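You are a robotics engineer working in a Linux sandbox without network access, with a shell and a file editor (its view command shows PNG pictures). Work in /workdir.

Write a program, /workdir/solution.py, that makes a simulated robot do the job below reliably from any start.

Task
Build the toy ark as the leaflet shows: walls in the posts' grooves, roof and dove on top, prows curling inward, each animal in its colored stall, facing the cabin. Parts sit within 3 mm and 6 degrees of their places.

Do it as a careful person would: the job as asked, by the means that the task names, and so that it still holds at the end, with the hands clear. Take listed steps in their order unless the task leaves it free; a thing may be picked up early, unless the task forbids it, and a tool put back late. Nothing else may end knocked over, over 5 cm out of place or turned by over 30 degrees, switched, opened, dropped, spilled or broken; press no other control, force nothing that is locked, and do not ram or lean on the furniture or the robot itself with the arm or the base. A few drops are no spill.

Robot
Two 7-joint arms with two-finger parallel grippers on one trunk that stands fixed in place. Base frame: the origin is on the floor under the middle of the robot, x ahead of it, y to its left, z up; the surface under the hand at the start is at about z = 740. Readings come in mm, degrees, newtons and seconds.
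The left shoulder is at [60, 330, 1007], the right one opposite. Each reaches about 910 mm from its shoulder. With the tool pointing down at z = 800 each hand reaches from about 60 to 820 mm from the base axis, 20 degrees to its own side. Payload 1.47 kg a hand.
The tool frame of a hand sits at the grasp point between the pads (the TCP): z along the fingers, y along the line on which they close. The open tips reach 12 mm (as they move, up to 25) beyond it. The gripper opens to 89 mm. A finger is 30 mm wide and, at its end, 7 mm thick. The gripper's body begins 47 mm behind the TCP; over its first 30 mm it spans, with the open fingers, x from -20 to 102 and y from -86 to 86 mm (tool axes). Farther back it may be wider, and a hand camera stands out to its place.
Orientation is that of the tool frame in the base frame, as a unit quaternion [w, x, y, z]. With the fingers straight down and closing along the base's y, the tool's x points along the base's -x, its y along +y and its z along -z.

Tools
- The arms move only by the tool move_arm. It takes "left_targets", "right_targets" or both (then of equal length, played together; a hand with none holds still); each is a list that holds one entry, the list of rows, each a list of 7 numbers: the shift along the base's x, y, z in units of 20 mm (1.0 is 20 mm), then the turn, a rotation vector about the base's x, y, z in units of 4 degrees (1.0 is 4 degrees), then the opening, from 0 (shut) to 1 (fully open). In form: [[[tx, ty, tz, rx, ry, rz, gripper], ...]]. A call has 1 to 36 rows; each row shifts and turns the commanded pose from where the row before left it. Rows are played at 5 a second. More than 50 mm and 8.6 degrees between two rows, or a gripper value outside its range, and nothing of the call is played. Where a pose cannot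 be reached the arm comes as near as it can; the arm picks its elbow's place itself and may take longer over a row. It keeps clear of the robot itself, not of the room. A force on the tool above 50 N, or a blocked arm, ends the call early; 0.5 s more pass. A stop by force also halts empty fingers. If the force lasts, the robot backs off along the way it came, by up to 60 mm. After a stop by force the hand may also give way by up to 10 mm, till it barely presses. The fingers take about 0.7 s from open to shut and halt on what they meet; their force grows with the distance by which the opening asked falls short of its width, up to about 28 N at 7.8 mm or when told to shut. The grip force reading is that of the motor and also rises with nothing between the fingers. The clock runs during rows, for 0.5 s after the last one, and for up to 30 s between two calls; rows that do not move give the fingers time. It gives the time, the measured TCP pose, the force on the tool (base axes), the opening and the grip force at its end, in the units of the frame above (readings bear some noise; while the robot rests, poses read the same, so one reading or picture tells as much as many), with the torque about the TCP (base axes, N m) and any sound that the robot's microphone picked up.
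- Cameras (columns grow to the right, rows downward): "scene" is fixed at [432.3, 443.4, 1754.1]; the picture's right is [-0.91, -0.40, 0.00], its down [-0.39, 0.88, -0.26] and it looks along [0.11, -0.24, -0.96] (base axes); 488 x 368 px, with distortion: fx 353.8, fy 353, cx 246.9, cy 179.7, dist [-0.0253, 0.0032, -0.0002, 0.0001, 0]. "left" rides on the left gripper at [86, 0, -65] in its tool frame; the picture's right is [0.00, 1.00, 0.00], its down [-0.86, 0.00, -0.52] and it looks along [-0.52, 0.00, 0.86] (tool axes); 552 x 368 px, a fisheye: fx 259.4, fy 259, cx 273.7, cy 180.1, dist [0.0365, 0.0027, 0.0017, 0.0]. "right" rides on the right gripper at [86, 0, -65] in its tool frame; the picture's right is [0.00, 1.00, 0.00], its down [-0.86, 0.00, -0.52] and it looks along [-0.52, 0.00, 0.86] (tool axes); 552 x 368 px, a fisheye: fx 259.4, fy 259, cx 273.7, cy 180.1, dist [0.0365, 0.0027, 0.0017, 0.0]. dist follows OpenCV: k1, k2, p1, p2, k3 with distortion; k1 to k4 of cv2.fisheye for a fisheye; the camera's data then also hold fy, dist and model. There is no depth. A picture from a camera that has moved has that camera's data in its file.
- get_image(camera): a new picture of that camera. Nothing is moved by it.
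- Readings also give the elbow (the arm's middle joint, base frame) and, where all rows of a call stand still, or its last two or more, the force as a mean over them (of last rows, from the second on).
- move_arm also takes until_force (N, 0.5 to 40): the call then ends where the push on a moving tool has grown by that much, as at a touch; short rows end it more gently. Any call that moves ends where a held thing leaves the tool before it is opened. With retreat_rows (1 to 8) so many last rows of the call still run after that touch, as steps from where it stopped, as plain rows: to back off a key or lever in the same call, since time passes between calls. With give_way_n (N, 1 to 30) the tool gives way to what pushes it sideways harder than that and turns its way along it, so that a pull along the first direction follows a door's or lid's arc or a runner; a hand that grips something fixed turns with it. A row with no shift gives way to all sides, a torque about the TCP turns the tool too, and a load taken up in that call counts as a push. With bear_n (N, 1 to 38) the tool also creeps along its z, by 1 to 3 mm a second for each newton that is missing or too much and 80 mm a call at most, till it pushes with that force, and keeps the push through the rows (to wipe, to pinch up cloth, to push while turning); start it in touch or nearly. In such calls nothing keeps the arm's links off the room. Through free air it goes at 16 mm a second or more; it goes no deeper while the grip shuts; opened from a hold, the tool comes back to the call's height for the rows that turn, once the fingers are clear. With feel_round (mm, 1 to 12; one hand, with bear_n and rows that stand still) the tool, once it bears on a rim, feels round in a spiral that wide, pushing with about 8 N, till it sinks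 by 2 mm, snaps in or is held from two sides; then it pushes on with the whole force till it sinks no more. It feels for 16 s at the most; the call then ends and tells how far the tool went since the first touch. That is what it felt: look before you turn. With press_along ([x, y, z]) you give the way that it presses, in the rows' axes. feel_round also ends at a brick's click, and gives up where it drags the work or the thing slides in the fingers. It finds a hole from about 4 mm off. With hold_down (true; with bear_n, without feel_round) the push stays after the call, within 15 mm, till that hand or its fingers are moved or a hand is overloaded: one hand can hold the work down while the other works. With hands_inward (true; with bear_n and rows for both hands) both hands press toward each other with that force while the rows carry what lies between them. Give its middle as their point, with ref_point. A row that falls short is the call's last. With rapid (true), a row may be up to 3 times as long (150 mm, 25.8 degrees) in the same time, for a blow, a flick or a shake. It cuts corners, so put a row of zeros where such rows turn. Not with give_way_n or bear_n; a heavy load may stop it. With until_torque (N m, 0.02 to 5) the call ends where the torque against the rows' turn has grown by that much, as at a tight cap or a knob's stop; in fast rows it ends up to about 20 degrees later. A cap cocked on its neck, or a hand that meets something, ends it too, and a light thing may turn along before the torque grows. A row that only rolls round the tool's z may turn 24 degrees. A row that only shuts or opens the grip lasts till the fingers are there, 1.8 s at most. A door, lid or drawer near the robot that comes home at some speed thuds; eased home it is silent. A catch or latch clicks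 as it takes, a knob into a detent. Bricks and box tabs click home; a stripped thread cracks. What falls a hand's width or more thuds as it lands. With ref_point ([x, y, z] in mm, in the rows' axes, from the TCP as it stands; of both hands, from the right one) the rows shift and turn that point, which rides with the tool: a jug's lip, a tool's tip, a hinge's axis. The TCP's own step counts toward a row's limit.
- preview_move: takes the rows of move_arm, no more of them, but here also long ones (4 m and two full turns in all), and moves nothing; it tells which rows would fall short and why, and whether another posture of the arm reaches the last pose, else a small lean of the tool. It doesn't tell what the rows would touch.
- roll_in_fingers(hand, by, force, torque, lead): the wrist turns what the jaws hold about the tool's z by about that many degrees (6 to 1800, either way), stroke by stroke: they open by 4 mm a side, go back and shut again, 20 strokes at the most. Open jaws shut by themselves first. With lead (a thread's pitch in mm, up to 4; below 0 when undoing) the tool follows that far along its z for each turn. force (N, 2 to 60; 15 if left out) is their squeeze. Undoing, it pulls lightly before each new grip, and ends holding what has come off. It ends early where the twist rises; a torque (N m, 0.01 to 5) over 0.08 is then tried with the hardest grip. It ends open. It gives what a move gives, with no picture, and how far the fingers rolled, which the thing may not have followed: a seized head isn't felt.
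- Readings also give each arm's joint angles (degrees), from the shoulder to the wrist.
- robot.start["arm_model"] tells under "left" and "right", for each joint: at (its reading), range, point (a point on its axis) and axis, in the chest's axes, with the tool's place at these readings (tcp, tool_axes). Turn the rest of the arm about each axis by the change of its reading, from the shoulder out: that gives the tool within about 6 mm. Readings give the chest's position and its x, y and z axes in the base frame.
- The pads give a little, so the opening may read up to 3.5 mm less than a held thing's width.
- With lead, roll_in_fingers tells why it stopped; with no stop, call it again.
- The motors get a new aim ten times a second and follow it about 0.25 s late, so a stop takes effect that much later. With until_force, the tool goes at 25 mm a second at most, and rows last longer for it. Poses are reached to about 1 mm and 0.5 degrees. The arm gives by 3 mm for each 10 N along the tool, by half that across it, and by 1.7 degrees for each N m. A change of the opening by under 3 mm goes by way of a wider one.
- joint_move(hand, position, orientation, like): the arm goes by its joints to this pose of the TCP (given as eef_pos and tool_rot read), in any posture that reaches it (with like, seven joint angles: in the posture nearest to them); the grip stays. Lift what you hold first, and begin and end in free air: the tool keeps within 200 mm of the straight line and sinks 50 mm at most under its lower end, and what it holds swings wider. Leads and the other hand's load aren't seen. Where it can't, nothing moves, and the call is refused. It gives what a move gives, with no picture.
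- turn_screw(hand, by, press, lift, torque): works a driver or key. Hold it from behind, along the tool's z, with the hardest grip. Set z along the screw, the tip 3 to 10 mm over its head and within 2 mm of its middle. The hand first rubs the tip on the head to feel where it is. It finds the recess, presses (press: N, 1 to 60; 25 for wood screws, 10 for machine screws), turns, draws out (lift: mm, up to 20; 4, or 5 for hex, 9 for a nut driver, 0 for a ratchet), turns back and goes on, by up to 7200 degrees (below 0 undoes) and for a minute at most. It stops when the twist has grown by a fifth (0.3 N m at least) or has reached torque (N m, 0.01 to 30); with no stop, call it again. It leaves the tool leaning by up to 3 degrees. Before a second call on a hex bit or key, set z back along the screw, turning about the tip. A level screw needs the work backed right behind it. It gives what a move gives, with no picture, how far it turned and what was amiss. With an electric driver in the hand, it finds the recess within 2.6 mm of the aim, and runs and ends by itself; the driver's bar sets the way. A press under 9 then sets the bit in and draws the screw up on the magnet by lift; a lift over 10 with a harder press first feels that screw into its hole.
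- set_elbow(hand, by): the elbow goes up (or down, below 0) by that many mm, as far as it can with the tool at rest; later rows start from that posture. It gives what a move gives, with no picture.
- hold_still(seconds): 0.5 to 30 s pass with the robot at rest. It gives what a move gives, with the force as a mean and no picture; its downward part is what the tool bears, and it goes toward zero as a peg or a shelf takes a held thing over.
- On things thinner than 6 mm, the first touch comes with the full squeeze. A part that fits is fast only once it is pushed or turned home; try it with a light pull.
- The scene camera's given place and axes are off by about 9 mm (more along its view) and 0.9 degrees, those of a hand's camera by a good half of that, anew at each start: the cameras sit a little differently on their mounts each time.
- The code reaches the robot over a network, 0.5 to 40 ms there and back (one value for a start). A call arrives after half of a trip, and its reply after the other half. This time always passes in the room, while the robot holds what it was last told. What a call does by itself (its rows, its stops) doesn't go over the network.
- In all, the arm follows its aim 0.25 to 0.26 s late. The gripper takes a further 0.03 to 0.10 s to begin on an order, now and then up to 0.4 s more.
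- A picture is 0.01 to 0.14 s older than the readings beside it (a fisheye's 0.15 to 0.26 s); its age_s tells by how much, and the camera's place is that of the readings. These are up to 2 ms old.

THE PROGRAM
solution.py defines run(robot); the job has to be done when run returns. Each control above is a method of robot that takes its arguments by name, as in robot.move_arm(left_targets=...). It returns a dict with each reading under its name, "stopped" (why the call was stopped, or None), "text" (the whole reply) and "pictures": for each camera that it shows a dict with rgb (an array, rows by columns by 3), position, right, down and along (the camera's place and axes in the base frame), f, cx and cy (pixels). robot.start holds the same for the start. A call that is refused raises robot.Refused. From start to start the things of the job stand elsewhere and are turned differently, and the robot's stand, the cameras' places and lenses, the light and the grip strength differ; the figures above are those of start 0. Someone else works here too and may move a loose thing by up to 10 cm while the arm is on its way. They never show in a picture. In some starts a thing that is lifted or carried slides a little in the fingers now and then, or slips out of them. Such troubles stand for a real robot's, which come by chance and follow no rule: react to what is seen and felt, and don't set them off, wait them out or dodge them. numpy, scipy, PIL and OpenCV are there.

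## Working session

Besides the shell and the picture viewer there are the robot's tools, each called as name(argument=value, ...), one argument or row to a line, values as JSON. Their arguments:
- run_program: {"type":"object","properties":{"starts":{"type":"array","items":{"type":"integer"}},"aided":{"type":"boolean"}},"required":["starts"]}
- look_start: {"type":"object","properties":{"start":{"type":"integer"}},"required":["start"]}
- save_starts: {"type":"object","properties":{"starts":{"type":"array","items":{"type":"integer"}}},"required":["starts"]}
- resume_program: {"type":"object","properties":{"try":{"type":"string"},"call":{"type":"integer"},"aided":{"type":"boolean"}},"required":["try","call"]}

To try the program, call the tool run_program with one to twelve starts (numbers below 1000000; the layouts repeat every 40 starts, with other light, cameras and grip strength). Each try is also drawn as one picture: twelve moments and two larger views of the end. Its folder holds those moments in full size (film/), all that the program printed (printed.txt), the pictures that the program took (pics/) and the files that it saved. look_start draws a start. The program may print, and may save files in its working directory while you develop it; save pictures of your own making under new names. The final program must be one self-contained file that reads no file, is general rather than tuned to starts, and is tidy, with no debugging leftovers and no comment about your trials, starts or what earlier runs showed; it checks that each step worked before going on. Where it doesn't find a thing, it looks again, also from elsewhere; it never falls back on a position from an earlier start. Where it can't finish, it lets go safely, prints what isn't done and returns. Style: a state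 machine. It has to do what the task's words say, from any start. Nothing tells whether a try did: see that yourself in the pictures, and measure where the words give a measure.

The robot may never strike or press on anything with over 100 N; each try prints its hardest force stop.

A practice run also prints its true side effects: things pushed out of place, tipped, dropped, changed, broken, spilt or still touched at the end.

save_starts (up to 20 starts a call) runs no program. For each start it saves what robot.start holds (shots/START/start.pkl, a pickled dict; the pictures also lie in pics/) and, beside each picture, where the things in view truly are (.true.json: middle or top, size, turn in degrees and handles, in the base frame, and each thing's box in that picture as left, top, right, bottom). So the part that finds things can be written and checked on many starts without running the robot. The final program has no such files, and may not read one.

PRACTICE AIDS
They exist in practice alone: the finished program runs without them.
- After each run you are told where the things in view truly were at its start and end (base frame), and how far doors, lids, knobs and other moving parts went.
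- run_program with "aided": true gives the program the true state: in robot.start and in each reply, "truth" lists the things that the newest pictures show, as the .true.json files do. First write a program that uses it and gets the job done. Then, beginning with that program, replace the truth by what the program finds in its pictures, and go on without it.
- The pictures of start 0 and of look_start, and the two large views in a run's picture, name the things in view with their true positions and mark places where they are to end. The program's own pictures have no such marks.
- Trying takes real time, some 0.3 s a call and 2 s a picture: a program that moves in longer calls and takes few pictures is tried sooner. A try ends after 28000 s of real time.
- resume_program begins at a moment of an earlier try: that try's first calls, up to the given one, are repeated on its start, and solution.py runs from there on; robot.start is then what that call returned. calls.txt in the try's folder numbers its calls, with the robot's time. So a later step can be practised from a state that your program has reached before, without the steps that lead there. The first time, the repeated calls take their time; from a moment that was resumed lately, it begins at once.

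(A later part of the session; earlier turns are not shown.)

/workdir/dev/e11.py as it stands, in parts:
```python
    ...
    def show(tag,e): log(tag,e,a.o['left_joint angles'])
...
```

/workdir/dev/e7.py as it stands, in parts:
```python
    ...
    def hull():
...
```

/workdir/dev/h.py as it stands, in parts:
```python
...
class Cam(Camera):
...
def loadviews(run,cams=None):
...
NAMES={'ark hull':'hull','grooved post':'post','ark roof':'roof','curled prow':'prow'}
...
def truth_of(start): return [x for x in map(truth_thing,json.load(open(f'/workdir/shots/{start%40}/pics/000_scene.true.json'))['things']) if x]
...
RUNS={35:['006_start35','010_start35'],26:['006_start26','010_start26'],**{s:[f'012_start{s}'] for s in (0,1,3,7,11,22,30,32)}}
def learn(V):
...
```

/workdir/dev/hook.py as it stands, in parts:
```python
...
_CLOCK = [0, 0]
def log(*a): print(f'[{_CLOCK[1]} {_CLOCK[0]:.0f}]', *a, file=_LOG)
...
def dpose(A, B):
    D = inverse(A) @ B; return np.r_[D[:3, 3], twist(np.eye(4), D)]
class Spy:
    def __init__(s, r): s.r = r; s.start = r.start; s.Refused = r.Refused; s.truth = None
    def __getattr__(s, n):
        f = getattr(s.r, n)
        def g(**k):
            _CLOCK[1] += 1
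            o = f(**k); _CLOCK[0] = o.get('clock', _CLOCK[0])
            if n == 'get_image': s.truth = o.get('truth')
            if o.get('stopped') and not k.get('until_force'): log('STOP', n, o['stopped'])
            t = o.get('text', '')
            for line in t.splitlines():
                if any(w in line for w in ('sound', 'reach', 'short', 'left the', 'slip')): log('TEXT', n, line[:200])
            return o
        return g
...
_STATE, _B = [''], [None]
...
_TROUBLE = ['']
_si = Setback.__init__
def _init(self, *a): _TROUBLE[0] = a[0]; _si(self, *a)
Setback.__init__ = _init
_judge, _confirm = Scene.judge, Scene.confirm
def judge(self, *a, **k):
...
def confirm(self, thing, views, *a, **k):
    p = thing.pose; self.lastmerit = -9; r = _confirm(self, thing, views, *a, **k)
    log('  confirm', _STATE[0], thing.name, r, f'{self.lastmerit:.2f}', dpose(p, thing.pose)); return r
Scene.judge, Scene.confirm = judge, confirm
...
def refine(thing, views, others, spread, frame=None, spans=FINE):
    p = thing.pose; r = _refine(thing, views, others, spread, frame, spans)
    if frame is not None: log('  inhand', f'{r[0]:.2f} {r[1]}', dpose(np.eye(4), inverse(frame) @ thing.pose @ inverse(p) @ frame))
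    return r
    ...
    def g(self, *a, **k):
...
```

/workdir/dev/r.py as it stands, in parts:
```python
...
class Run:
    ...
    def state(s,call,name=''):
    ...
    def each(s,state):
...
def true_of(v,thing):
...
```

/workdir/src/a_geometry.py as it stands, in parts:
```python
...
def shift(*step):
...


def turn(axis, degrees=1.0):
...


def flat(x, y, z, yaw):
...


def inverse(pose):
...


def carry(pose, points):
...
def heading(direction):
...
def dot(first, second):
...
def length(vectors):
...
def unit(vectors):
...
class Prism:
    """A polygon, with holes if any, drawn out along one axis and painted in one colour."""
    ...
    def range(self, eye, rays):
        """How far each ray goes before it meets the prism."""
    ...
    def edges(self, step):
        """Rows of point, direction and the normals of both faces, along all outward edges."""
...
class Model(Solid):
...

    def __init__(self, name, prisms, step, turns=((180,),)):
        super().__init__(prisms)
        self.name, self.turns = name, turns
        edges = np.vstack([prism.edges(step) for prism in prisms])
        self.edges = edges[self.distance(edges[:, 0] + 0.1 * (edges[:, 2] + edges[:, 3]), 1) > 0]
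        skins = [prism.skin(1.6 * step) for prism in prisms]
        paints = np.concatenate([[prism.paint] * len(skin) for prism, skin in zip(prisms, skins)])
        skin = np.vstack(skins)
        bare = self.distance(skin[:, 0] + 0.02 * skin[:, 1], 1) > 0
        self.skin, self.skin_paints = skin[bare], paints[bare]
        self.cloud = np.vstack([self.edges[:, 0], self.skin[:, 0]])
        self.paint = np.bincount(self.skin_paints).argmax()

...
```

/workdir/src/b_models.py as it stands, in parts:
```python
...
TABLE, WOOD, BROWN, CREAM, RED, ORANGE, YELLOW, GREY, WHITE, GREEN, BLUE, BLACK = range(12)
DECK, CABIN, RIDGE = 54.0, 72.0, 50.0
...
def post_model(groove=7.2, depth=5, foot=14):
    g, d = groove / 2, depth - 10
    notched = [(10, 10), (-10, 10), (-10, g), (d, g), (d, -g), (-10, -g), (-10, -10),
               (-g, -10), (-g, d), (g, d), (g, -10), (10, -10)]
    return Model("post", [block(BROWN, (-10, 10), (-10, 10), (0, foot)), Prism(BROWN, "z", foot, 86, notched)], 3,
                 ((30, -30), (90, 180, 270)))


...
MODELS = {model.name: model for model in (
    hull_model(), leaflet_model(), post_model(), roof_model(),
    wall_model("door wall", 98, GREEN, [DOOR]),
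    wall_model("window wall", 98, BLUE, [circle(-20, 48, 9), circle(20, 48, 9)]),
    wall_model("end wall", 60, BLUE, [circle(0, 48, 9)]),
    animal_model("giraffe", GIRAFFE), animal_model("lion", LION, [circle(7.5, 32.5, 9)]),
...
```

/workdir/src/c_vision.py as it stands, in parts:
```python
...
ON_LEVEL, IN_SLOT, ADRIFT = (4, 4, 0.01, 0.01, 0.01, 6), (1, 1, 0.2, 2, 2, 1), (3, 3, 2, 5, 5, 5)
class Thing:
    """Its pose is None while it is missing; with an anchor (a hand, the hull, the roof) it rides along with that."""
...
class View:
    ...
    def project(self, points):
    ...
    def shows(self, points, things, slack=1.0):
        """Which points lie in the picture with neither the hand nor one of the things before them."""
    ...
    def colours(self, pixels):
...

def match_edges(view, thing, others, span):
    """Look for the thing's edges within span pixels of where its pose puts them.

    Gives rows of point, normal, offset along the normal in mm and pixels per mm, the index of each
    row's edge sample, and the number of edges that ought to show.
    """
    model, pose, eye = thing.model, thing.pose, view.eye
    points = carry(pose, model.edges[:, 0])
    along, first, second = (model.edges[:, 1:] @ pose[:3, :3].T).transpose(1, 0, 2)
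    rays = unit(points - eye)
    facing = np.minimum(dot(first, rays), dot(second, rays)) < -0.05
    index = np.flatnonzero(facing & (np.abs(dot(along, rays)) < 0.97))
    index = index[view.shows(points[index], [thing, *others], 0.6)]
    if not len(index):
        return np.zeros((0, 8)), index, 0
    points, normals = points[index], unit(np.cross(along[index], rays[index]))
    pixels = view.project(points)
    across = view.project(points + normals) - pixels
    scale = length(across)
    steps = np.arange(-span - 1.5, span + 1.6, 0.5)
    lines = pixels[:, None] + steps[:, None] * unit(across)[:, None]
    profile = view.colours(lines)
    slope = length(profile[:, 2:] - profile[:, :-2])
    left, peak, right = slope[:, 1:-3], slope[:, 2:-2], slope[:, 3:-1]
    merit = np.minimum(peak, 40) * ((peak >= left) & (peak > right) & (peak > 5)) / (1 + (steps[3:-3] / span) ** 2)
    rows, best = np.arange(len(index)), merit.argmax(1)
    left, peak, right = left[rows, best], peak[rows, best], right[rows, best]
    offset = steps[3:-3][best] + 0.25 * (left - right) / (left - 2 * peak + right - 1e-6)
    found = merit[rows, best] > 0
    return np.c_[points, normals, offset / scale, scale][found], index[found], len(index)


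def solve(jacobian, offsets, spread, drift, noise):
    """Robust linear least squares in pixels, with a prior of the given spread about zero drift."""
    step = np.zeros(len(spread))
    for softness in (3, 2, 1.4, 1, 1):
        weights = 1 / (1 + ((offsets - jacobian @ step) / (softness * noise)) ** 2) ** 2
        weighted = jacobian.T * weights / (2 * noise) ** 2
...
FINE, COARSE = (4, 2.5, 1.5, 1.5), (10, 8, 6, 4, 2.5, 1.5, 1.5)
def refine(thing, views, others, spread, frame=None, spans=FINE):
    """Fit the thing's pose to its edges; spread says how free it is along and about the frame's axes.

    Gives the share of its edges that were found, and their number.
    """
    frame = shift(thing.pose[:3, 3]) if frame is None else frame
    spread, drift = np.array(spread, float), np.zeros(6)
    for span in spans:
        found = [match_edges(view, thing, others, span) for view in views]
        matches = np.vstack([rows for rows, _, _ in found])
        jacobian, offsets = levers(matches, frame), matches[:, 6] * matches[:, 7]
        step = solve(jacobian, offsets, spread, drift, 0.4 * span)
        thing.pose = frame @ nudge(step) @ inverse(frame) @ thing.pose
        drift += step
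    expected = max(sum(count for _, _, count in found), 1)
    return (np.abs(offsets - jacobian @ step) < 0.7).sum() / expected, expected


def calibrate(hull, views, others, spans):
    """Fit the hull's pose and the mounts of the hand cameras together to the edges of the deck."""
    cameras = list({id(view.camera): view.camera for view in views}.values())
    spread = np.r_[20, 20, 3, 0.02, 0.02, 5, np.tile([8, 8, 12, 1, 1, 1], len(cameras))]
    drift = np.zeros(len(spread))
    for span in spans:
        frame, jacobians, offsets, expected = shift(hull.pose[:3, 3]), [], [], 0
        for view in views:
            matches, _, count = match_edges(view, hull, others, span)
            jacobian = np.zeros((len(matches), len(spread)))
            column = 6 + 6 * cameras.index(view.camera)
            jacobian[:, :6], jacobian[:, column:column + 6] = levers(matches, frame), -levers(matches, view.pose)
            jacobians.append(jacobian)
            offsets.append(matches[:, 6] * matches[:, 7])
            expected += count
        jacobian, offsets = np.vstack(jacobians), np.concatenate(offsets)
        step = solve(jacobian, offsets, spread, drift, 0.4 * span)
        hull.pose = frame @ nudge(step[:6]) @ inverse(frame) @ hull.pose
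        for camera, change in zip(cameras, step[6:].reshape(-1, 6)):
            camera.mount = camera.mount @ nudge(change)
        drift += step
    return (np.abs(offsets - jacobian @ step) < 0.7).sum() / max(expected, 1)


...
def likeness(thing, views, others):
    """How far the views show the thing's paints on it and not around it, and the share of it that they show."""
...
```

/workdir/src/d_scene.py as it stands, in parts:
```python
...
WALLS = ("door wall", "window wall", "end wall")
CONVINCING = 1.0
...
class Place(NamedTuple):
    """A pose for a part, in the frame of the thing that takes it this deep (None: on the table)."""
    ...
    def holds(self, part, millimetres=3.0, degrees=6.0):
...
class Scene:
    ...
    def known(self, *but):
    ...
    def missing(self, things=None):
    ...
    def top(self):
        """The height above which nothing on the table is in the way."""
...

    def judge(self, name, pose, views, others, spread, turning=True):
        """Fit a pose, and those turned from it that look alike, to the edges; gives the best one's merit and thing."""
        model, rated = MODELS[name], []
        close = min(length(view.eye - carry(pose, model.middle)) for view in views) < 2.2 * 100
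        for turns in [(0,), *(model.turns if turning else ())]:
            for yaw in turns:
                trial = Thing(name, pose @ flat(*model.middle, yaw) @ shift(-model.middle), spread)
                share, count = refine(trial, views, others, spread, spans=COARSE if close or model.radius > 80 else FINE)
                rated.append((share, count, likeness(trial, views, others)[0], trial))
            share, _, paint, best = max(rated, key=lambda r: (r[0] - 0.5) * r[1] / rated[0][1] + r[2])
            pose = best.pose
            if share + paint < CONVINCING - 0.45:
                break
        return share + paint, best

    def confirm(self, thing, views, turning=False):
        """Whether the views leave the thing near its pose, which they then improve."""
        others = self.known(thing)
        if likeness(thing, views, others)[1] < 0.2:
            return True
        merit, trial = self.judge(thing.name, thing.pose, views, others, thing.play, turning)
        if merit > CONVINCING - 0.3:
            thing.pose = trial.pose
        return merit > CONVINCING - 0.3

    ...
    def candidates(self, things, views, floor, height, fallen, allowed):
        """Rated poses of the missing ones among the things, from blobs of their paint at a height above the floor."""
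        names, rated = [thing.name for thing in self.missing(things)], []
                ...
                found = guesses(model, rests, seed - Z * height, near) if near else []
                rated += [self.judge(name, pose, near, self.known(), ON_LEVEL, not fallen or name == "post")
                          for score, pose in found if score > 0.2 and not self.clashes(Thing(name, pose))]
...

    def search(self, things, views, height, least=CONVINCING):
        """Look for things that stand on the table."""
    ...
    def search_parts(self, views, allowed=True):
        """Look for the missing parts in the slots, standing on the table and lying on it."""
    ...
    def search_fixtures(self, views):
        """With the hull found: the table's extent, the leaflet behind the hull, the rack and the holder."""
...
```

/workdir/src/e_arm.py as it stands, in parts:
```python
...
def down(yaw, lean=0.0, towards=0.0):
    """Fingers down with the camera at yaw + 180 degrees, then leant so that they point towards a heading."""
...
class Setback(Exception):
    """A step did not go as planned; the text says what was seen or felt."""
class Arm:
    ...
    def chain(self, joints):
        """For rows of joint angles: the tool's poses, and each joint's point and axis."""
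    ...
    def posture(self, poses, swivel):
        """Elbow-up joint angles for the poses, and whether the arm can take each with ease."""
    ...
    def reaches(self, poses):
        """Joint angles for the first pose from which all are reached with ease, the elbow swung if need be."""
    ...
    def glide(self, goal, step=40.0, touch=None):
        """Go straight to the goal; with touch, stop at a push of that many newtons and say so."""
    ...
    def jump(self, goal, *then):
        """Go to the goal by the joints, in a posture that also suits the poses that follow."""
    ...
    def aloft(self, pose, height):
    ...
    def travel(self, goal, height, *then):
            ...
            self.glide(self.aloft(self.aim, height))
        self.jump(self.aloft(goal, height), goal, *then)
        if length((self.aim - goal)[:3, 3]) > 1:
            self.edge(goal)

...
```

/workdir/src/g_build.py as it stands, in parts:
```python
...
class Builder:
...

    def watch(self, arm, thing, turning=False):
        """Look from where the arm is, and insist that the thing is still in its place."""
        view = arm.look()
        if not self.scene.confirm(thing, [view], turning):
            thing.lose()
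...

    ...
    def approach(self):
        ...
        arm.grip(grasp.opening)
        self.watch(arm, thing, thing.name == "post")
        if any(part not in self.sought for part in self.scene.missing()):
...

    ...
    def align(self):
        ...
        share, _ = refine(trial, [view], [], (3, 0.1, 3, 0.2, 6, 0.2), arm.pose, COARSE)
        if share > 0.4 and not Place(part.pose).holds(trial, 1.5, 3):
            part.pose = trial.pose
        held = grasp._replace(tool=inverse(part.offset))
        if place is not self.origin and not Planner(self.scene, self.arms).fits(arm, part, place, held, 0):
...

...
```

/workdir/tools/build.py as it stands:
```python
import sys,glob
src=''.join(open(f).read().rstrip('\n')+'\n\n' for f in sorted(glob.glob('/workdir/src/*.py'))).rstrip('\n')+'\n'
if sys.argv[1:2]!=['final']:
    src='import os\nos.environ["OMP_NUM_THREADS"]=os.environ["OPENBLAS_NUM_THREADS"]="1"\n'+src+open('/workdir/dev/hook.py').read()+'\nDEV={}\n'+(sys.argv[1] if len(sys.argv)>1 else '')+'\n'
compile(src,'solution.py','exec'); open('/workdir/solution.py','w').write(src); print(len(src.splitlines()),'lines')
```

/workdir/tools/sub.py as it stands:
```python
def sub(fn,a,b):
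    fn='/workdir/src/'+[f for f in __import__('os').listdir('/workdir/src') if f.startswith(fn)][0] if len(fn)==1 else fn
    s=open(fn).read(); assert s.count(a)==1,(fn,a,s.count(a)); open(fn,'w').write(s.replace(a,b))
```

View /workdir/view/a.png

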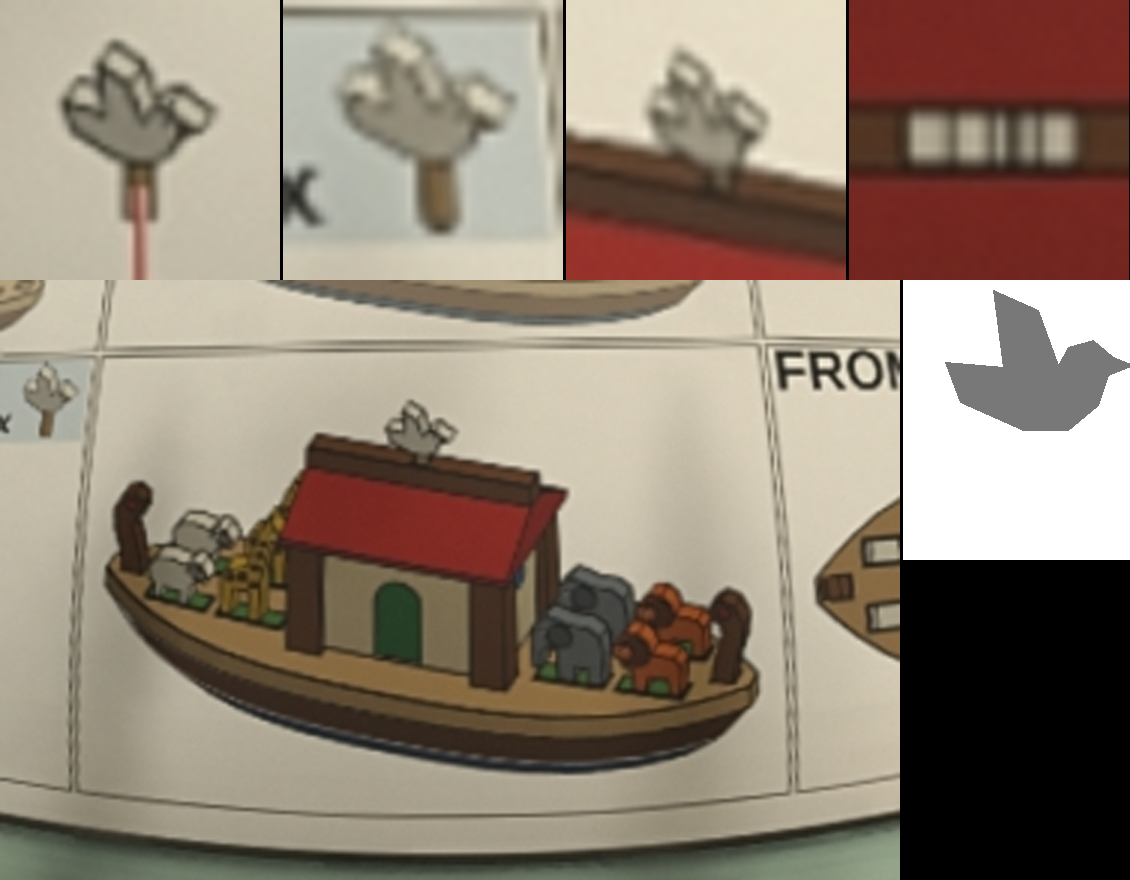

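```bash
cd /workdir; cat > /tmp/a.py <<'EOF'
exec(open('/workdir/dev/r.py').read())
def sharp(thing,views,others):
    tot=0
    for view in views:
        model,pose,eye=thing.model,thing.pose,view.eye
        points=carry(pose,model.edges[:,0]); along,first,second=(model.edges[:,1:]@pose[:3,:3].T).transpose(1,0,2); rays=unit(points-eye)
        index=np.flatnonzero((np.minimum(dot(first,rays),dot(second,rays))<-.05)&(np.abs(dot(along,rays))<.97)); index=index[view.shows(points[index],[thing,*others],.6)]
        points,normals=points[index],unit(np.cross(along[index],rays[index])); px=view.project(points); ac=unit(view.project(points+normals)-px)
        pr=view.colours(px[:,None]+np.array([-1.5,-.5,.5,1.5])[:,None]*ac[:,None]); s=length(pr[:,2:]-pr[:,:-2]).max(1)
        tot+=np.clip(s/12-1,-1,1).sum()
    return tot
def notch(thing,views,others):
    P=np.array([[carry(thing.pose@turn(Z,90*k),[(x,y,86) for x in (6.5,7.5,8.5) for y in ys]) for ys in ((-1.5,0,1.5),(-6,-7,-8),(6,7,8))] for k in range(4)])
    d=np.zeros(4)
    for v in views:
        c=np.log(v.colours(v.project(P.reshape(12,9,3)))+8).mean(1).reshape(4,3,3); d+=np.minimum(length(c[:,:1]-c[:,1:]).min(1),.3)
    return np.array([d[(2+k)%4]+d[(3+k)%4] for k in range(4)])
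for name in ('019_start35','019_start26'):
    R=Run(name)
    for st in('approach','release'):
      for v in R.each(st):
        t=R.b.move.thing
        if t.name!='post': continue
        T=true_of(v,t); others=R.S.known(t)
        tr=Thing('post',shift(t.pose[:3,3]-T.pose[:3,3])@T.pose); refine(tr,[v],others,ON_LEVEL,spans=COARSE)
        print(st,v.call,np.array([sharp(Thing('post',tr.pose@turn(Z,90*k)),[v],others) for k in range(4)]).round(0),notch(tr,[v],others))
R=Run('019_start26'); print(R.state(237)); b=R.b; m=b.move; a=m.arm; tool=m.place.pose@inverse(m.thing.offset); goal=shift(m.place.rise*Z)@tool
h=b.scene.top()+35+length(carry(m.thing.offset,m.thing.model.corners)).max(); s=a.aloft(a.aim,h); g=a.aloft(goal,h)
q0=np.array(a.reaches([s,a.aim])); q1=np.array(a.reaches([g,goal,tool])); print(q0,q1,s[:3,3],g[:3,3],a.ranges.T)
print(a.chain(np.linspace(q0,q1,7))[0][:,:3,3])
EOF
python /tmp/a.py
```

```text
approach 154 [95. 85. 32. 42.] [0.6  0.45 0.18 0.33]
approach 280 [92. 82. 30. 40.] [0.6  0.33 0.06 0.33]
approach 305 [101.  50.  39.  90.] [0.6  0.36 0.08 0.32]
approach 311 [138.  79.  69. 128.] [0.6  0.34 0.14 0.4 ]
approach 335 [154. 144.  86.  96.] [0.6  0.36 0.07 0.31]
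approach 341 [149.  88.  77. 138.] [0.6  0.32 0.1  0.38]
approach 347 [157. 148.  90.  99.] [0.6  0.38 0.16 0.38]
approach 353 [150.  89.  78. 139.] [0.6  0.32 0.07 0.35]
approach 359 [97. 86. 33. 43.] [0.6  0.37 0.08 0.31]
approach 384 [97. 86. 35. 46.] [0.6  0.36 0.21 0.45]
approach 390 [96. 45. 35. 86.] [0.6  0.33 0.09 0.36]
release 274 [81. 80. 43. 44.] [0.31 0.38 0.34 0.26]
release 298 [96. 84. 30. 41.] [0.6  0.47 0.21 0.34]
release 329 [137.  82.  71. 127.] [0.6  0.35 0.07 0.32]
release 378 [102.  92.  34.  44.] [0.6  0.37 0.11 0.34]
release 411 [100.  43.  32.  89.] [0.6  0.37 0.14 0.38]
approach 101 [96. 86. 36. 45.] [0.6  0.42 0.16 0.33]
approach 126 [143.  83.  72. 133.] [0.6  0.33 0.21 0.48]
approach 150 [100.  91.  39.  48.] [0.6  0.54 0.27 0.33]
approach 176 [146.  87.  78. 136.] [0.6  0.33 0.09 0.35]
release 120 [100.  89.  38.  49.] [0.59 0.34 0.13 0.38]
release 144 [137.  82.  72. 126.] [0.6  0.37 0.17 0.4 ]
release 170 [96. 87. 33. 43.] [0.6  0.36 0.12 0.36]
release 202 [138.  83.  73. 128.] [0.6  0.37 0.09 0.32]
transport
None [14.74 48.53  0.   44.56 23.83 83.24 97.6 ] [655.01 346.12 999.25] [706.01  61.35 999.25] [[-175. -116. -175.   -3. -175.  -95. -175.]
 [ 175.  118.  175.  181.  175.  178.  175.]]Traceback (most recent call last):
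  File "/tmp/a.py", line 30, in <module>
    print(a.chain(np.linspace(q0,q1,7))[0][:,:3,3])
                  ~~~~~~~~~~~^^^^^^^^^
    delta = np.subtract(stop, start, dtype=type(dt))
TypeError: unsupported operand type(s) for -: 'float' and 'NoneType'
```

```bash
cd /workdir; cat > /tmp/a.py <<'EOF'
exec(open('/workdir/dev/r.py').read())
R=Run('019_start26'); print(R.state(237)); b=R.b; m=b.move; a=m.arm; tool=m.place.pose@inverse(m.thing.offset); goal=shift(m.place.rise*Z)@tool
h=b.scene.top()+35+length(carry(m.thing.offset,m.thing.model.corners)).max(); s=a.aloft(a.aim,h); g=a.aloft(goal,h)
print(a.posture([s,a.aim],0), a.posture([g,goal,tool],0)); print(s,g)
q0=a.posture([s],0)[0][0]; q1=np.array(a.reaches([g,goal,tool]))
print(a.chain(np.linspace(q0,q1,7))[0][:,:3,3])
EOF
python /tmp/a.py; sed -n 232,242p runs/019_start26/calls.txt
```

```text
transport
(array([[ -1.77,   7.3 ,   0.  , 111.29,   1.39,  37.89, 177.13],
       [ -1.61,  16.98,   0.  , 119.69,   2.31,  19.8 , 176.21]]), array([False, False])) (array([[14.74, 48.53,  0.  , 44.56, 23.83, 83.24, 97.6 ],
       [15.06, 53.79,  0.  , 42.57, 24.  , 80.12, 96.56],
       [15.68, 54.53,  0.  , 55.84, 25.72, 67.15, 91.01]]), array([ True,  True,  True]))
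[[ -0.92   0.     0.4  655.01]
 [  0.     1.    -0.   346.12]
 [ -0.4   -0.    -0.92 999.25]
 [  0.     0.     0.     1.  ]] [[  0.08   1.    -0.04 706.01]
 [  0.91  -0.09  -0.41  61.35]
 [ -0.41   0.    -0.91 999.25]
 [  0.     0.     0.     1.  ]]
[[ 655.01  346.12  999.25]
 [ 683.05  308.31 1002.84]
 [ 704.59  264.5  1004.45]
 [ 718.5   216.08 1004.52]
 [ 723.82  164.76 1003.48]
 [ 719.8   112.48 1001.65]
 [ 706.01   61.35  999.25]]
232 394.0 s hold_still
233 394.0 s get_image
234 396.1 s move_arm
235 398.0 s move_arm
236 398.9 s move_arm
237 402.1 s move_arm
238 403.2 s move_arm
239 404.3 s hold_still
240 405.3 s hold_still
241 406.4 s hold_still
242 407.4 s hold_still
```

View /workdir/runs/019_start26/film.png

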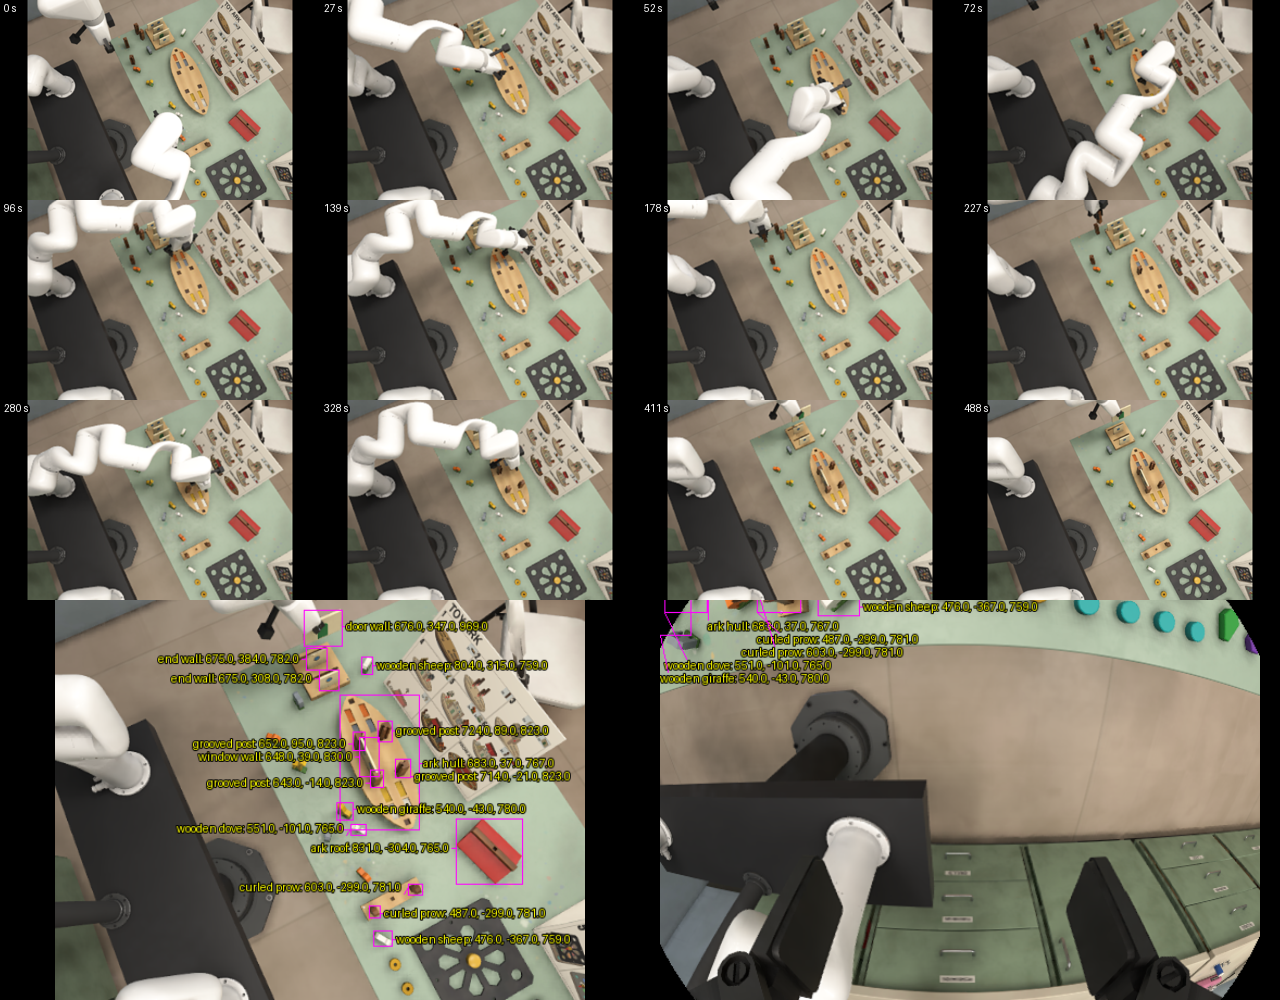

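```bash
cd /workdir; python tools/build.py "
DEV['resume']=('019_start26',237)
def first(b):
    m=b.move; a=m.arm; r=b.robot
    o=r.hold_still(seconds=.5); a.note(o); q0=np.array(o['left_joint angles']); print(q0,o['left_elbow'],o['right_eef_pos']); a.aim=a.pose
    tool=m.place.pose@inverse(m.thing.offset); goal=shift(m.place.rise*Z)@tool; g=a.aloft(goal,999); q1=a.reaches([g,goal,tool])
    print(a.chain(np.linspace(q0,q1,7))[0][:,:3,3])
    def jm(g,like):
        try:
            o=r.joint_move(hand='left',position=g[:3,3].tolist(),orientation=np.roll(Rotation.from_matrix(g[:3,:3]).as_quat(),1).tolist(),**({'like':list(like)} if like is not None else {})); print('ok',o['left_joint angles'],o['text'][:200]); return 1
        except r.Refused as e: print('refused',e)
    jm(g,q1) or jm(g,None) or jm(shift(-40,0,0)@g,q1) or jm(shift(-100,0,0)@a.pose,None)
    raise SystemExit
DEV['first']=first
"
```

```text
1813 lines
```

resume_program(
  try="runs/019_start26",
  call=238,
)

```text
start 26: the program ran to its end; ended at 408 s after 5 calls; force stops 0; side effects: ark wall front is still touched; picture: runs/020_start26/film.png
truly, at the start (base frame, mm): ark hull middle [684.0, 38.0, 767.0], turned 84.0 degrees; grooved post middle [578.0, 398.0, 783.0], turned -63.0 degrees; grooved post middle [478.0, 391.0, 783.0], turned -7.0 degrees; grooved post middle [568.0, 444.0, 783.0], turned 5.0 degrees; grooved post middle [464.0, 282.0, 783.0], turned 65.0 degrees; door wall middle [675.0, 346.0, 782.0], turned 0.0 degrees; window wall middle [675.0, 422.0, 782.0], turned 0.0 degrees; end wall middle [675.0, 384.0, 782.0], turned 0.0 degrees; end wall middle [675.0, 308.0, 782.0], turned 0.0 degrees; ark roof middle [831.0, -304.0, 765.0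], turned -74.0 degrees; curled prow middle [487.0, -299.0, 781.0], turned -90.0 degrees; curled prow middle [603.0, -299.0, 781.0], turned -90.0 degrees; wooden dove middle [551.0, -101.0, 765.0], turned -53.0 degrees; wooden sheep middle [804.0, 315.0, 759.0], turned -145.0 degrees; wooden sheep middle [476.0, -367.0, 759.0], turned -57.0 degrees; wooden giraffe middle [540.0, -43.0, 780.0], turned 123.0 degrees
truly, at the end (base frame, mm): ark hull middle [683.0, 36.0, 767.0], turned 85.0 degrees; grooved post middle [642.0, -15.0, 823.0], turned 175.0 degrees; grooved post middle [652.0, 94.0, 823.0], turned 85.0 degrees; grooved post middle [714.0, -22.0, 823.0], turned -95.0 degrees; grooved post middle [724.0, 88.0, 823.0], turned -5.0 degrees; door wall middle [575.0, 348.0, 968.0], turned 0.0 degrees; window wall middle [648.0, 40.0, 830.0], turned 85.0 degrees; end wall middle [675.0, 384.0, 782.0], turned 0.0 degrees; end wall middle [675.0, 308.0, 782.0], turned 0.0 degrees; ark roof middle [831.0, -304.0, 765.0], turned -74.0 degrees; curled prow middle [487.0, -299.0, 781.0], turned -90.0 degrees; curled prow middle [603.0, -299.0, 781.0], turned -90.0 degrees; wooden dove middle [551.0, -101.0, 765.0], turned -53.0 degrees; wooden sheep middle [804.0, 315.0, 759.0], turned -145.0 degrees; wooden sheep middle [476.0, -367.0, 759.0], turned -57.0 degrees; wooden giraffe middle [540.0, -43.0, 780.0], turned 123.0 degrees
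[ -64.3   17.1   67.5  110.3  -23.6   40.9 -166.1] [146.9, 402.2, 1281.1] [329.6, -519.5, 1080.1]
[[ 654.97  348.2  1001.51]
 [ 680.93  335.7  1009.46]
 [ 702.82  311.93 1006.01]
 [ 719.77  274.41  998.27]
 [ 729.4   221.17  992.4 ]
 [ 727.26  150.37  992.34]
 [ 706.01   61.35  999.  ]]
refused it found no way there; nothing moved
refused it found no way there; nothing moved
refused it found no way there; nothing moved
ok [-69.2, -25.2, 61.2, 130.1, 36.8, 43.4, 151.3] clock: 407.9
left_eef_pos: [555.1, 348.2, 1001.7]
left_tool_rot: [0.204, -0.001, 0.979, -0.002]
left_force: [-0.3, 0.0, -0.4]
left_wrist_torque: [0.02, -0.01, -0.01]
left_gripper_width: 5.8
left_gripp
```

```bash
cd /workdir; python tools/build.py "
DEV['resume']=('019_start26',237)
def first(b):
    m=b.move; a=m.arm; r=b.robot
    o=r.hold_still(seconds=.5); a.note(o); q0=np.array(o['left_joint angles']); a.aim=s=a.pose
    tool=m.place.pose@inverse(m.thing.offset); goal=shift(m.place.rise*Z)@tool; g=a.aloft(goal,999); q1=a.reaches([g,goal,tool])
    def jm(tag,g,like=None,back=True):
        like=a.posture(g,0)[0][0] if like is None else like
        try:
            o=r.joint_move(hand='left',position=g[:3,3].tolist(),orientation=np.roll(Rotation.from_matrix(g[:3,:3]).as_quat(),1).tolist(),like=list(map(float,like))); print(tag,'ok',o['left_joint angles'],o['clock'])
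            if back: jm('  back',s,q0,False)
            return 1
        except r.Refused as e: print(tag,'refused',np.round(like))
    def at(P,p): return shift(p-P[:3,3])@P
    jm('move only',at(s,g[:3,3]))
    jm('turn only',at(g,s[:3,3]))
    jm('higher',shift(-40,0,60)@g)
    jm('nearer',shift(-150,0,0)@g)
    jm('no lean',shift(g[:3,3]-60*X)@down(-90))
    jm('via',shift(500,250,1020)@down(180),back=False); jm('goal',g,q1)
    raise SystemExit
DEV['first']=first
"
```

```text
1821 lines
```

resume_program(
  try="runs/019_start26",
  call=238,
)

```text
start 26: the program ran to its end; ended at 436 s after 12 calls; force stops 0; side effects: ark wall front is still touched; picture: runs/021_start26/film.png
truly, at the start (base frame, mm): ark hull middle [684.0, 38.0, 767.0], turned 84.0 degrees; grooved post middle [578.0, 398.0, 783.0], turned -63.0 degrees; grooved post middle [478.0, 391.0, 783.0], turned -7.0 degrees; grooved post middle [568.0, 444.0, 783.0], turned 5.0 degrees; grooved post middle [464.0, 282.0, 783.0], turned 65.0 degrees; door wall middle [675.0, 346.0, 782.0], turned 0.0 degrees; window wall middle [675.0, 422.0, 782.0], turned 0.0 degrees; end wall middle [675.0, 384.0, 782.0], turned 0.0 degrees; end wall middle [675.0, 308.0, 782.0], turned 0.0 degrees; ark roof middle [831.0, -304.0, 765.0], turned -74.0 degrees; curled prow middle [487.0, -299.0, 781.0], turned -90.0 degrees; curled prow middle [603.0, -299.0, 781.0], turned -90.0 degrees; wooden dove middle [551.0, -101.0, 765.0], turned -53.0 degrees; wooden sheep middle [804.0, 315.0, 759.0], turned -145.0 degrees; wooden sheep middle [476.0, -367.0, 759.0], turned -57.0 degrees; wooden giraffe middle [540.0, -43.0, 780.0], turned 123.0 degrees
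truly, at the end (base frame, mm): ark hull middle [683.0, 36.0, 767.0], turned 85.0 degrees; grooved post middle [642.0, -15.0, 823.0], turned 175.0 degrees; grooved post middle [652.0, 94.0, 823.0], turned 85.0 degrees; grooved post middle [714.0, -22.0, 823.0], turned -95.0 degrees; grooved post middle [724.0, 88.0, 823.0], turned -5.0 degrees; door wall middle [705.0, 42.0, 964.0], turned -95.0 degrees; window wall middle [648.0, 40.0, 830.0], turned 85.0 degrees; end wall middle [675.0, 384.0, 782.0], turned 0.0 degrees; end wall middle [675.0, 308.0, 782.0], turned 0.0 degrees; ark roof middle [831.0, -304.0, 765.0], turned -74.0 degrees; curled prow middle [487.0, -299.0, 781.0], turned -90.0 degrees; curled prow middle [603.0, -299.0, 781.0], turned -90.0 degrees; wooden dove middle [551.0, -101.0, 765.0], turned -53.0 degrees; wooden sheep middle [804.0, 315.0, 759.0], turned -145.0 degrees; wooden sheep middle [476.0, -367.0, 759.0], turned -57.0 degrees; wooden giraffe middle [540.0, -43.0, 780.0], turned 123.0 degrees
move only ok [23.7, 29.4, 1.9, 79.4, -13.7, 50.4, -148.0] 403.1
  back ok [-63.5, 16.6, 66.6, 110.3, -23.0, 40.8, -166.2] 405.6
turn only refused [-11.  29.   0.  73.  23.  85.  71.]
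higher refused [16. 37.  0. 55. 24. 84. 99.]
nearer ok [16.7, 11.9, 3.7, 101.0, 25.5, 63.0, 94.2] 411.4
  back ok [-63.2, 16.6, 66.3, 110.1, -22.6, 41.0, -166.8] 417.2
no lean ok [23.0, 37.2, 2.7, 59.6, -1.7, 83.2, 115.3] 423.4
  back ok [-63.8, 17.0, 67.1, 110.1, -23.5, 41.1, -166.2] 429.6
via ok [6.8, -6.0, 3.3, 114.8, 0.5, 71.2, 10.0] 433.8
goal ok [15.0, 48.5, -0.7, 44.8, 24.5, 83.1, 97.4] 436.3
  back refused [ -64.   17.   68.  110.  -24.   41. -166.]
```

```bash
cd /workdir; python - <<'EOF'
exec(open('tools/sub.py').read())
sub('e','''        self.jump(self.aloft(goal, height), goal, *then)
''','''        hub = shift(480, 280 * self.sign, max(height, 1020))
        for detour in ([], [hub @ down(180)], [hub @ down(90 * self.sign), hub @ down(180)]):
            try:
                for pose in detour:
                    self.jump(pose)
                self.jump(self.aloft(goal, height), goal, *then)
                break
            except self.robot.Refused:
                if detour:
                    self.glide(shift(hub[:3, 3] - self.aim[:3, 3]) @ self.aim)
        else:
            raise Setback(f"the {self.side} arm finds no way to {goal[:3, 3].round()}")
''')
sub('b','''Prism(BROWN, "z", foot, 86, notched)], 3,
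                 ((30, -30), (90, 180, 270)))''','''Prism(BROWN, "z", foot, 86, notched)], 3,
                 (30, -30))''')
sub('a','turns=((180,),)','turns=(180,)')
sub('c','''def match_edges(view, thing, others, span):
    """Look for the thing's edges within span pixels of where its pose puts them.

    Gives rows of point, normal, offset along the normal in mm and pixels per mm, the index of each
    row's edge sample, and the number of edges that ought to show.
    """
    model, pose, eye''','''def scan_edges(view, thing, others, steps):
    """For each edge sample that ought to show: point, normal, pixels per mm, and the colours at steps across it."""
    model, pose, eye''')
sub('c','''    if not len(index):
        return np.zeros((0, 8)), index, 0
    points, normals = points[index], unit(np.cross(along[index], rays[index]))
    pixels = view.project(points)
    across = view.project(points + normals) - pixels
    scale = length(across)
    steps = np.arange(-span - 1.5, span + 1.6, 0.5)
    lines = pixels[:, None] + steps[:, None] * unit(across)[:, None]
    profile = view.colours(lines)
''','''    points, normals = points[index], unit(np.cross(along[index], rays[index]))
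    pixels = view.project(points)
    across = view.project(points + normals) - pixels
    lines = pixels[:, None] + steps[:, None] * unit(across)[:, None]
    return points, normals, length(across), view.colours(lines) if len(index) else np.zeros((0, len(steps), 3))


def contrast(thing, views, others):
    """How many more of the thing's edge samples lie on a step of colour than do not."""
    profiles = np.vstack([scan_edges(view, thing, others, np.arange(-1.5, 2))[3] for view in views])
    return np.clip(length(profiles[:, 2:] - profiles[:, :-2]).max(1) / 12 - 1, -1, 1).sum()


def match_edges(view, thing, others, span):
    """Look for the thing's edges within span pixels of where its pose puts them.

    Gives rows of point, normal, offset along the normal in mm and pixels per mm, and the number of edge
    samples that ought to show.
    """
    steps = np.arange(-span - 1.5, span + 1.6, 0.5)
    points, normals, scale, profile = scan_edges(view, thing, others, steps)
''')
sub('c','rows, best = np.arange(len(index)), merit.argmax(1)','rows, best = np.arange(len(points)), merit.argmax(1)')
sub('c','''[found], index[found], len(index)''','''[found], len(points)''')
sub('c','for rows, _, _ in found','for rows, _ in found')
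sub('c','for _, _, count in found','for _, count in found')
sub('c','matches, _, count = match_edges','matches, count = match_edges')
s=open('src/d_scene.py').read(); i=s.index('    def judge('); j=s.index('    def confirm(')
s=s[:i]+'''    def judge(self, name, pose, views, others, spread, turning=True):
        """Fit a pose, and those turned from it that look alike, to the edges; gives the best one's merit and thing."""
        model, rated = MODELS[name], []
        close = min(length(view.eye - carry(pose, model.middle)) for view in views) < 220
        for yaw in (0, *(model.turns if turning else ())):
            trial = Thing(name, pose @ flat(*model.middle, yaw) @ shift(-model.middle), spread)
            share, count = refine(trial, views, others, spread, spans=COARSE if close or model.radius > 80 else FINE)
            rated.append((share, count, likeness(trial, views, others)[0], trial))
            if share + rated[0][2] < CONVINCING - 0.45 and not yaw:
                break
        share, _, paint, best = max(rated, key=lambda r: (r[0] - 0.5) * r[1] / rated[0][1] + r[2])
        if name == "post" and share + paint > CONVINCING - 0.45:
            quarters = [Thing(name, best.pose @ turn(Z, yaw), spread) for yaw in range(0, 360, 90)]
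            best = max(quarters, key=lambda trial: contrast(trial, views, others))
            share, _ = refine(best, views, others, spread)
        return share + paint, best

'''+s[j:]
open('src/d_scene.py','w').write(s)
sub('d','ON_LEVEL, not fallen or name == "post")','ON_LEVEL, not fallen)')
sub('g','''    def watch(self, arm, thing, turning=False):''','''    def watch(self, arm, thing):''')
sub('g','confirm(thing, [view], turning)','confirm(thing, [view])')
sub('g','self.watch(arm, thing, thing.name == "post")','self.watch(arm, thing)')
sub('g','''        if share > 0.4 and not Place(part.pose).holds(trial, 1.5, 3):
            part.pose = trial.pose
''','')
sub('dev/hook.py',"""f'{r[0]:.2f} {r[1]}', dpose(np.eye(4), inverse(frame) @ thing.pose @ inverse(p) @ frame))""","""f'{r[0]:.2f} {r[1]}', dpose(np.eye(4), inverse(frame) @ thing.pose @ inverse(p) @ frame), 'px %.1f' % length(views[0].project(carry(p, thing.model.cloud)) - views[0].project(carry(thing.pose, thing.model.cloud))).mean(), truedev(Thing(thing.name, p)))""")
sub('dev/hook.py',"class Spy:","""NAMES = {'ark hull': 'hull', 'grooved post': 'post', 'ark roof': 'roof', 'curled prow': 'prow'}
def truedev(t):
    c = [x for x in _B[0].robot.truth or [] if NAMES.get(x['name'], x['name'].replace('wooden ', '')) == t.name]
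    if not c or t.pose is None: return ''
    x = min(c, key=lambda x: length(x['centre'] - t.middle)); d = x['centre'] - t.middle
    return f"TRUE {d.round(1)} yaw {(x['yaw']-heading(t.pose[:3,0])+180)%360-180:.0f} tilt {x['tilt']}" if length(d) < 120 else ''
class Spy:""")
sub('dev/hook.py',"dpose(p, thing.pose)); return r","dpose(p, thing.pose), truedev(thing)); return r")
sub('dev/hook.py',"""_si = Setback.__init__
def _init(self, *a): _TROUBLE[0] = a[0]; _si(self, *a)
Setback.__init__ = _init
""","""def print(*a, _p=print, **k):
    if 'file' not in k: _TROUBLE[0] = ' '.join(map(str, a))
    _p(*a, **k)
""")
sub('dev/hook.py',"""            _CLOCK[1] += 1
            o = f(**k);""","""            try: o = f(**k)
            except s.Refused as e: log('REFUSED', n, e); raise
            _CLOCK[1] += 1;""")
EOF
cat > /tmp/t8.py <<'EOF'
exec(open('/workdir/dev/h.py').read())
for st in map(int,sys.argv[1:]):
    cams={'left':Cam(),'right':Cam()}; V=sum([loadviews(r,cams) for r in RUNS[st]],[]); t=time.process_time(); learn(V); S=Scene()
    far=[v for v in V if v.tag=='survey'] or V
    S.search([S.hull],far,DECK,least=.6)
    if S.hull.pose is None: print(st,'no hull'); continue
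    calibrate(S.hull,far,[],(10,7,4)); sh=calibrate(S.hull,V,[],(10,8,6,4,2.5,1.5,1.5)); S.table=S.hull.pose[2,3]
    S.search_fixtures(V); S.search_parts(V); msg=[]
    for T in truth_of(st):
        c=[x for x in S.known() if x.name==T.name]
        if not c: continue
        x=min(c,key=lambda x:length(x.middle-T.middle)); e=length((x.middle-T.middle)[:2]); a=(heading(x.pose[:3,0])-heading(T.pose[:3,0])+180)%360-180
        if T.name in WALLS+('roof',): a=(a+90)%180-90
        if e>1.3 or abs(a)>2: msg.append(f'{T.name} {e:.1f} {a:.0f}')
    print(st,'%.2f'%sh,round(time.process_time()-t),'missing',[x.name for x in S.missing()],msg,' '.join(f'{x.name[:3]}{x.merit:.2f}' for x in S.known() if x.merit<1.25),flush=True)
EOF
export OMP_NUM_THREADS=1; (python /tmp/t8.py 0 3 7 11 > /tmp/o1 2>&1 & python /tmp/t8.py 22 30 32 1 > /tmp/o2 2>&1; wait); cat /tmp/o1 /tmp/o2; python tools/build.py
```

```text
0 0.94 28 missing [] [] hul0.76 lea0.39 doo1.00 win1.09
3 0.95 27 missing [] [] hul0.87 lea0.46 doo1.24 end1.05
7 0.96 26 missing [] [] hul1.07 lea0.58 end0.86
11 0.96 25 missing [] [] hul0.94 lea0.59 end1.01
22 0.95 30 missing [] [] hul1.05 lea0.61 end1.06
30 0.92 28 missing [] [] hul1.06 lea0.49 doo1.16
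32 0.94 26 missing [] [] hul1.23 lea0.59 doo1.15 win1.14
1 0.86 36 missing ['sheep'] ['sheep 353.6 -113'] hul0.96 lea0.54 doo0.98 win1.10 end1.10 end1.16 ele1.21 lio1.17
1825 lines
```

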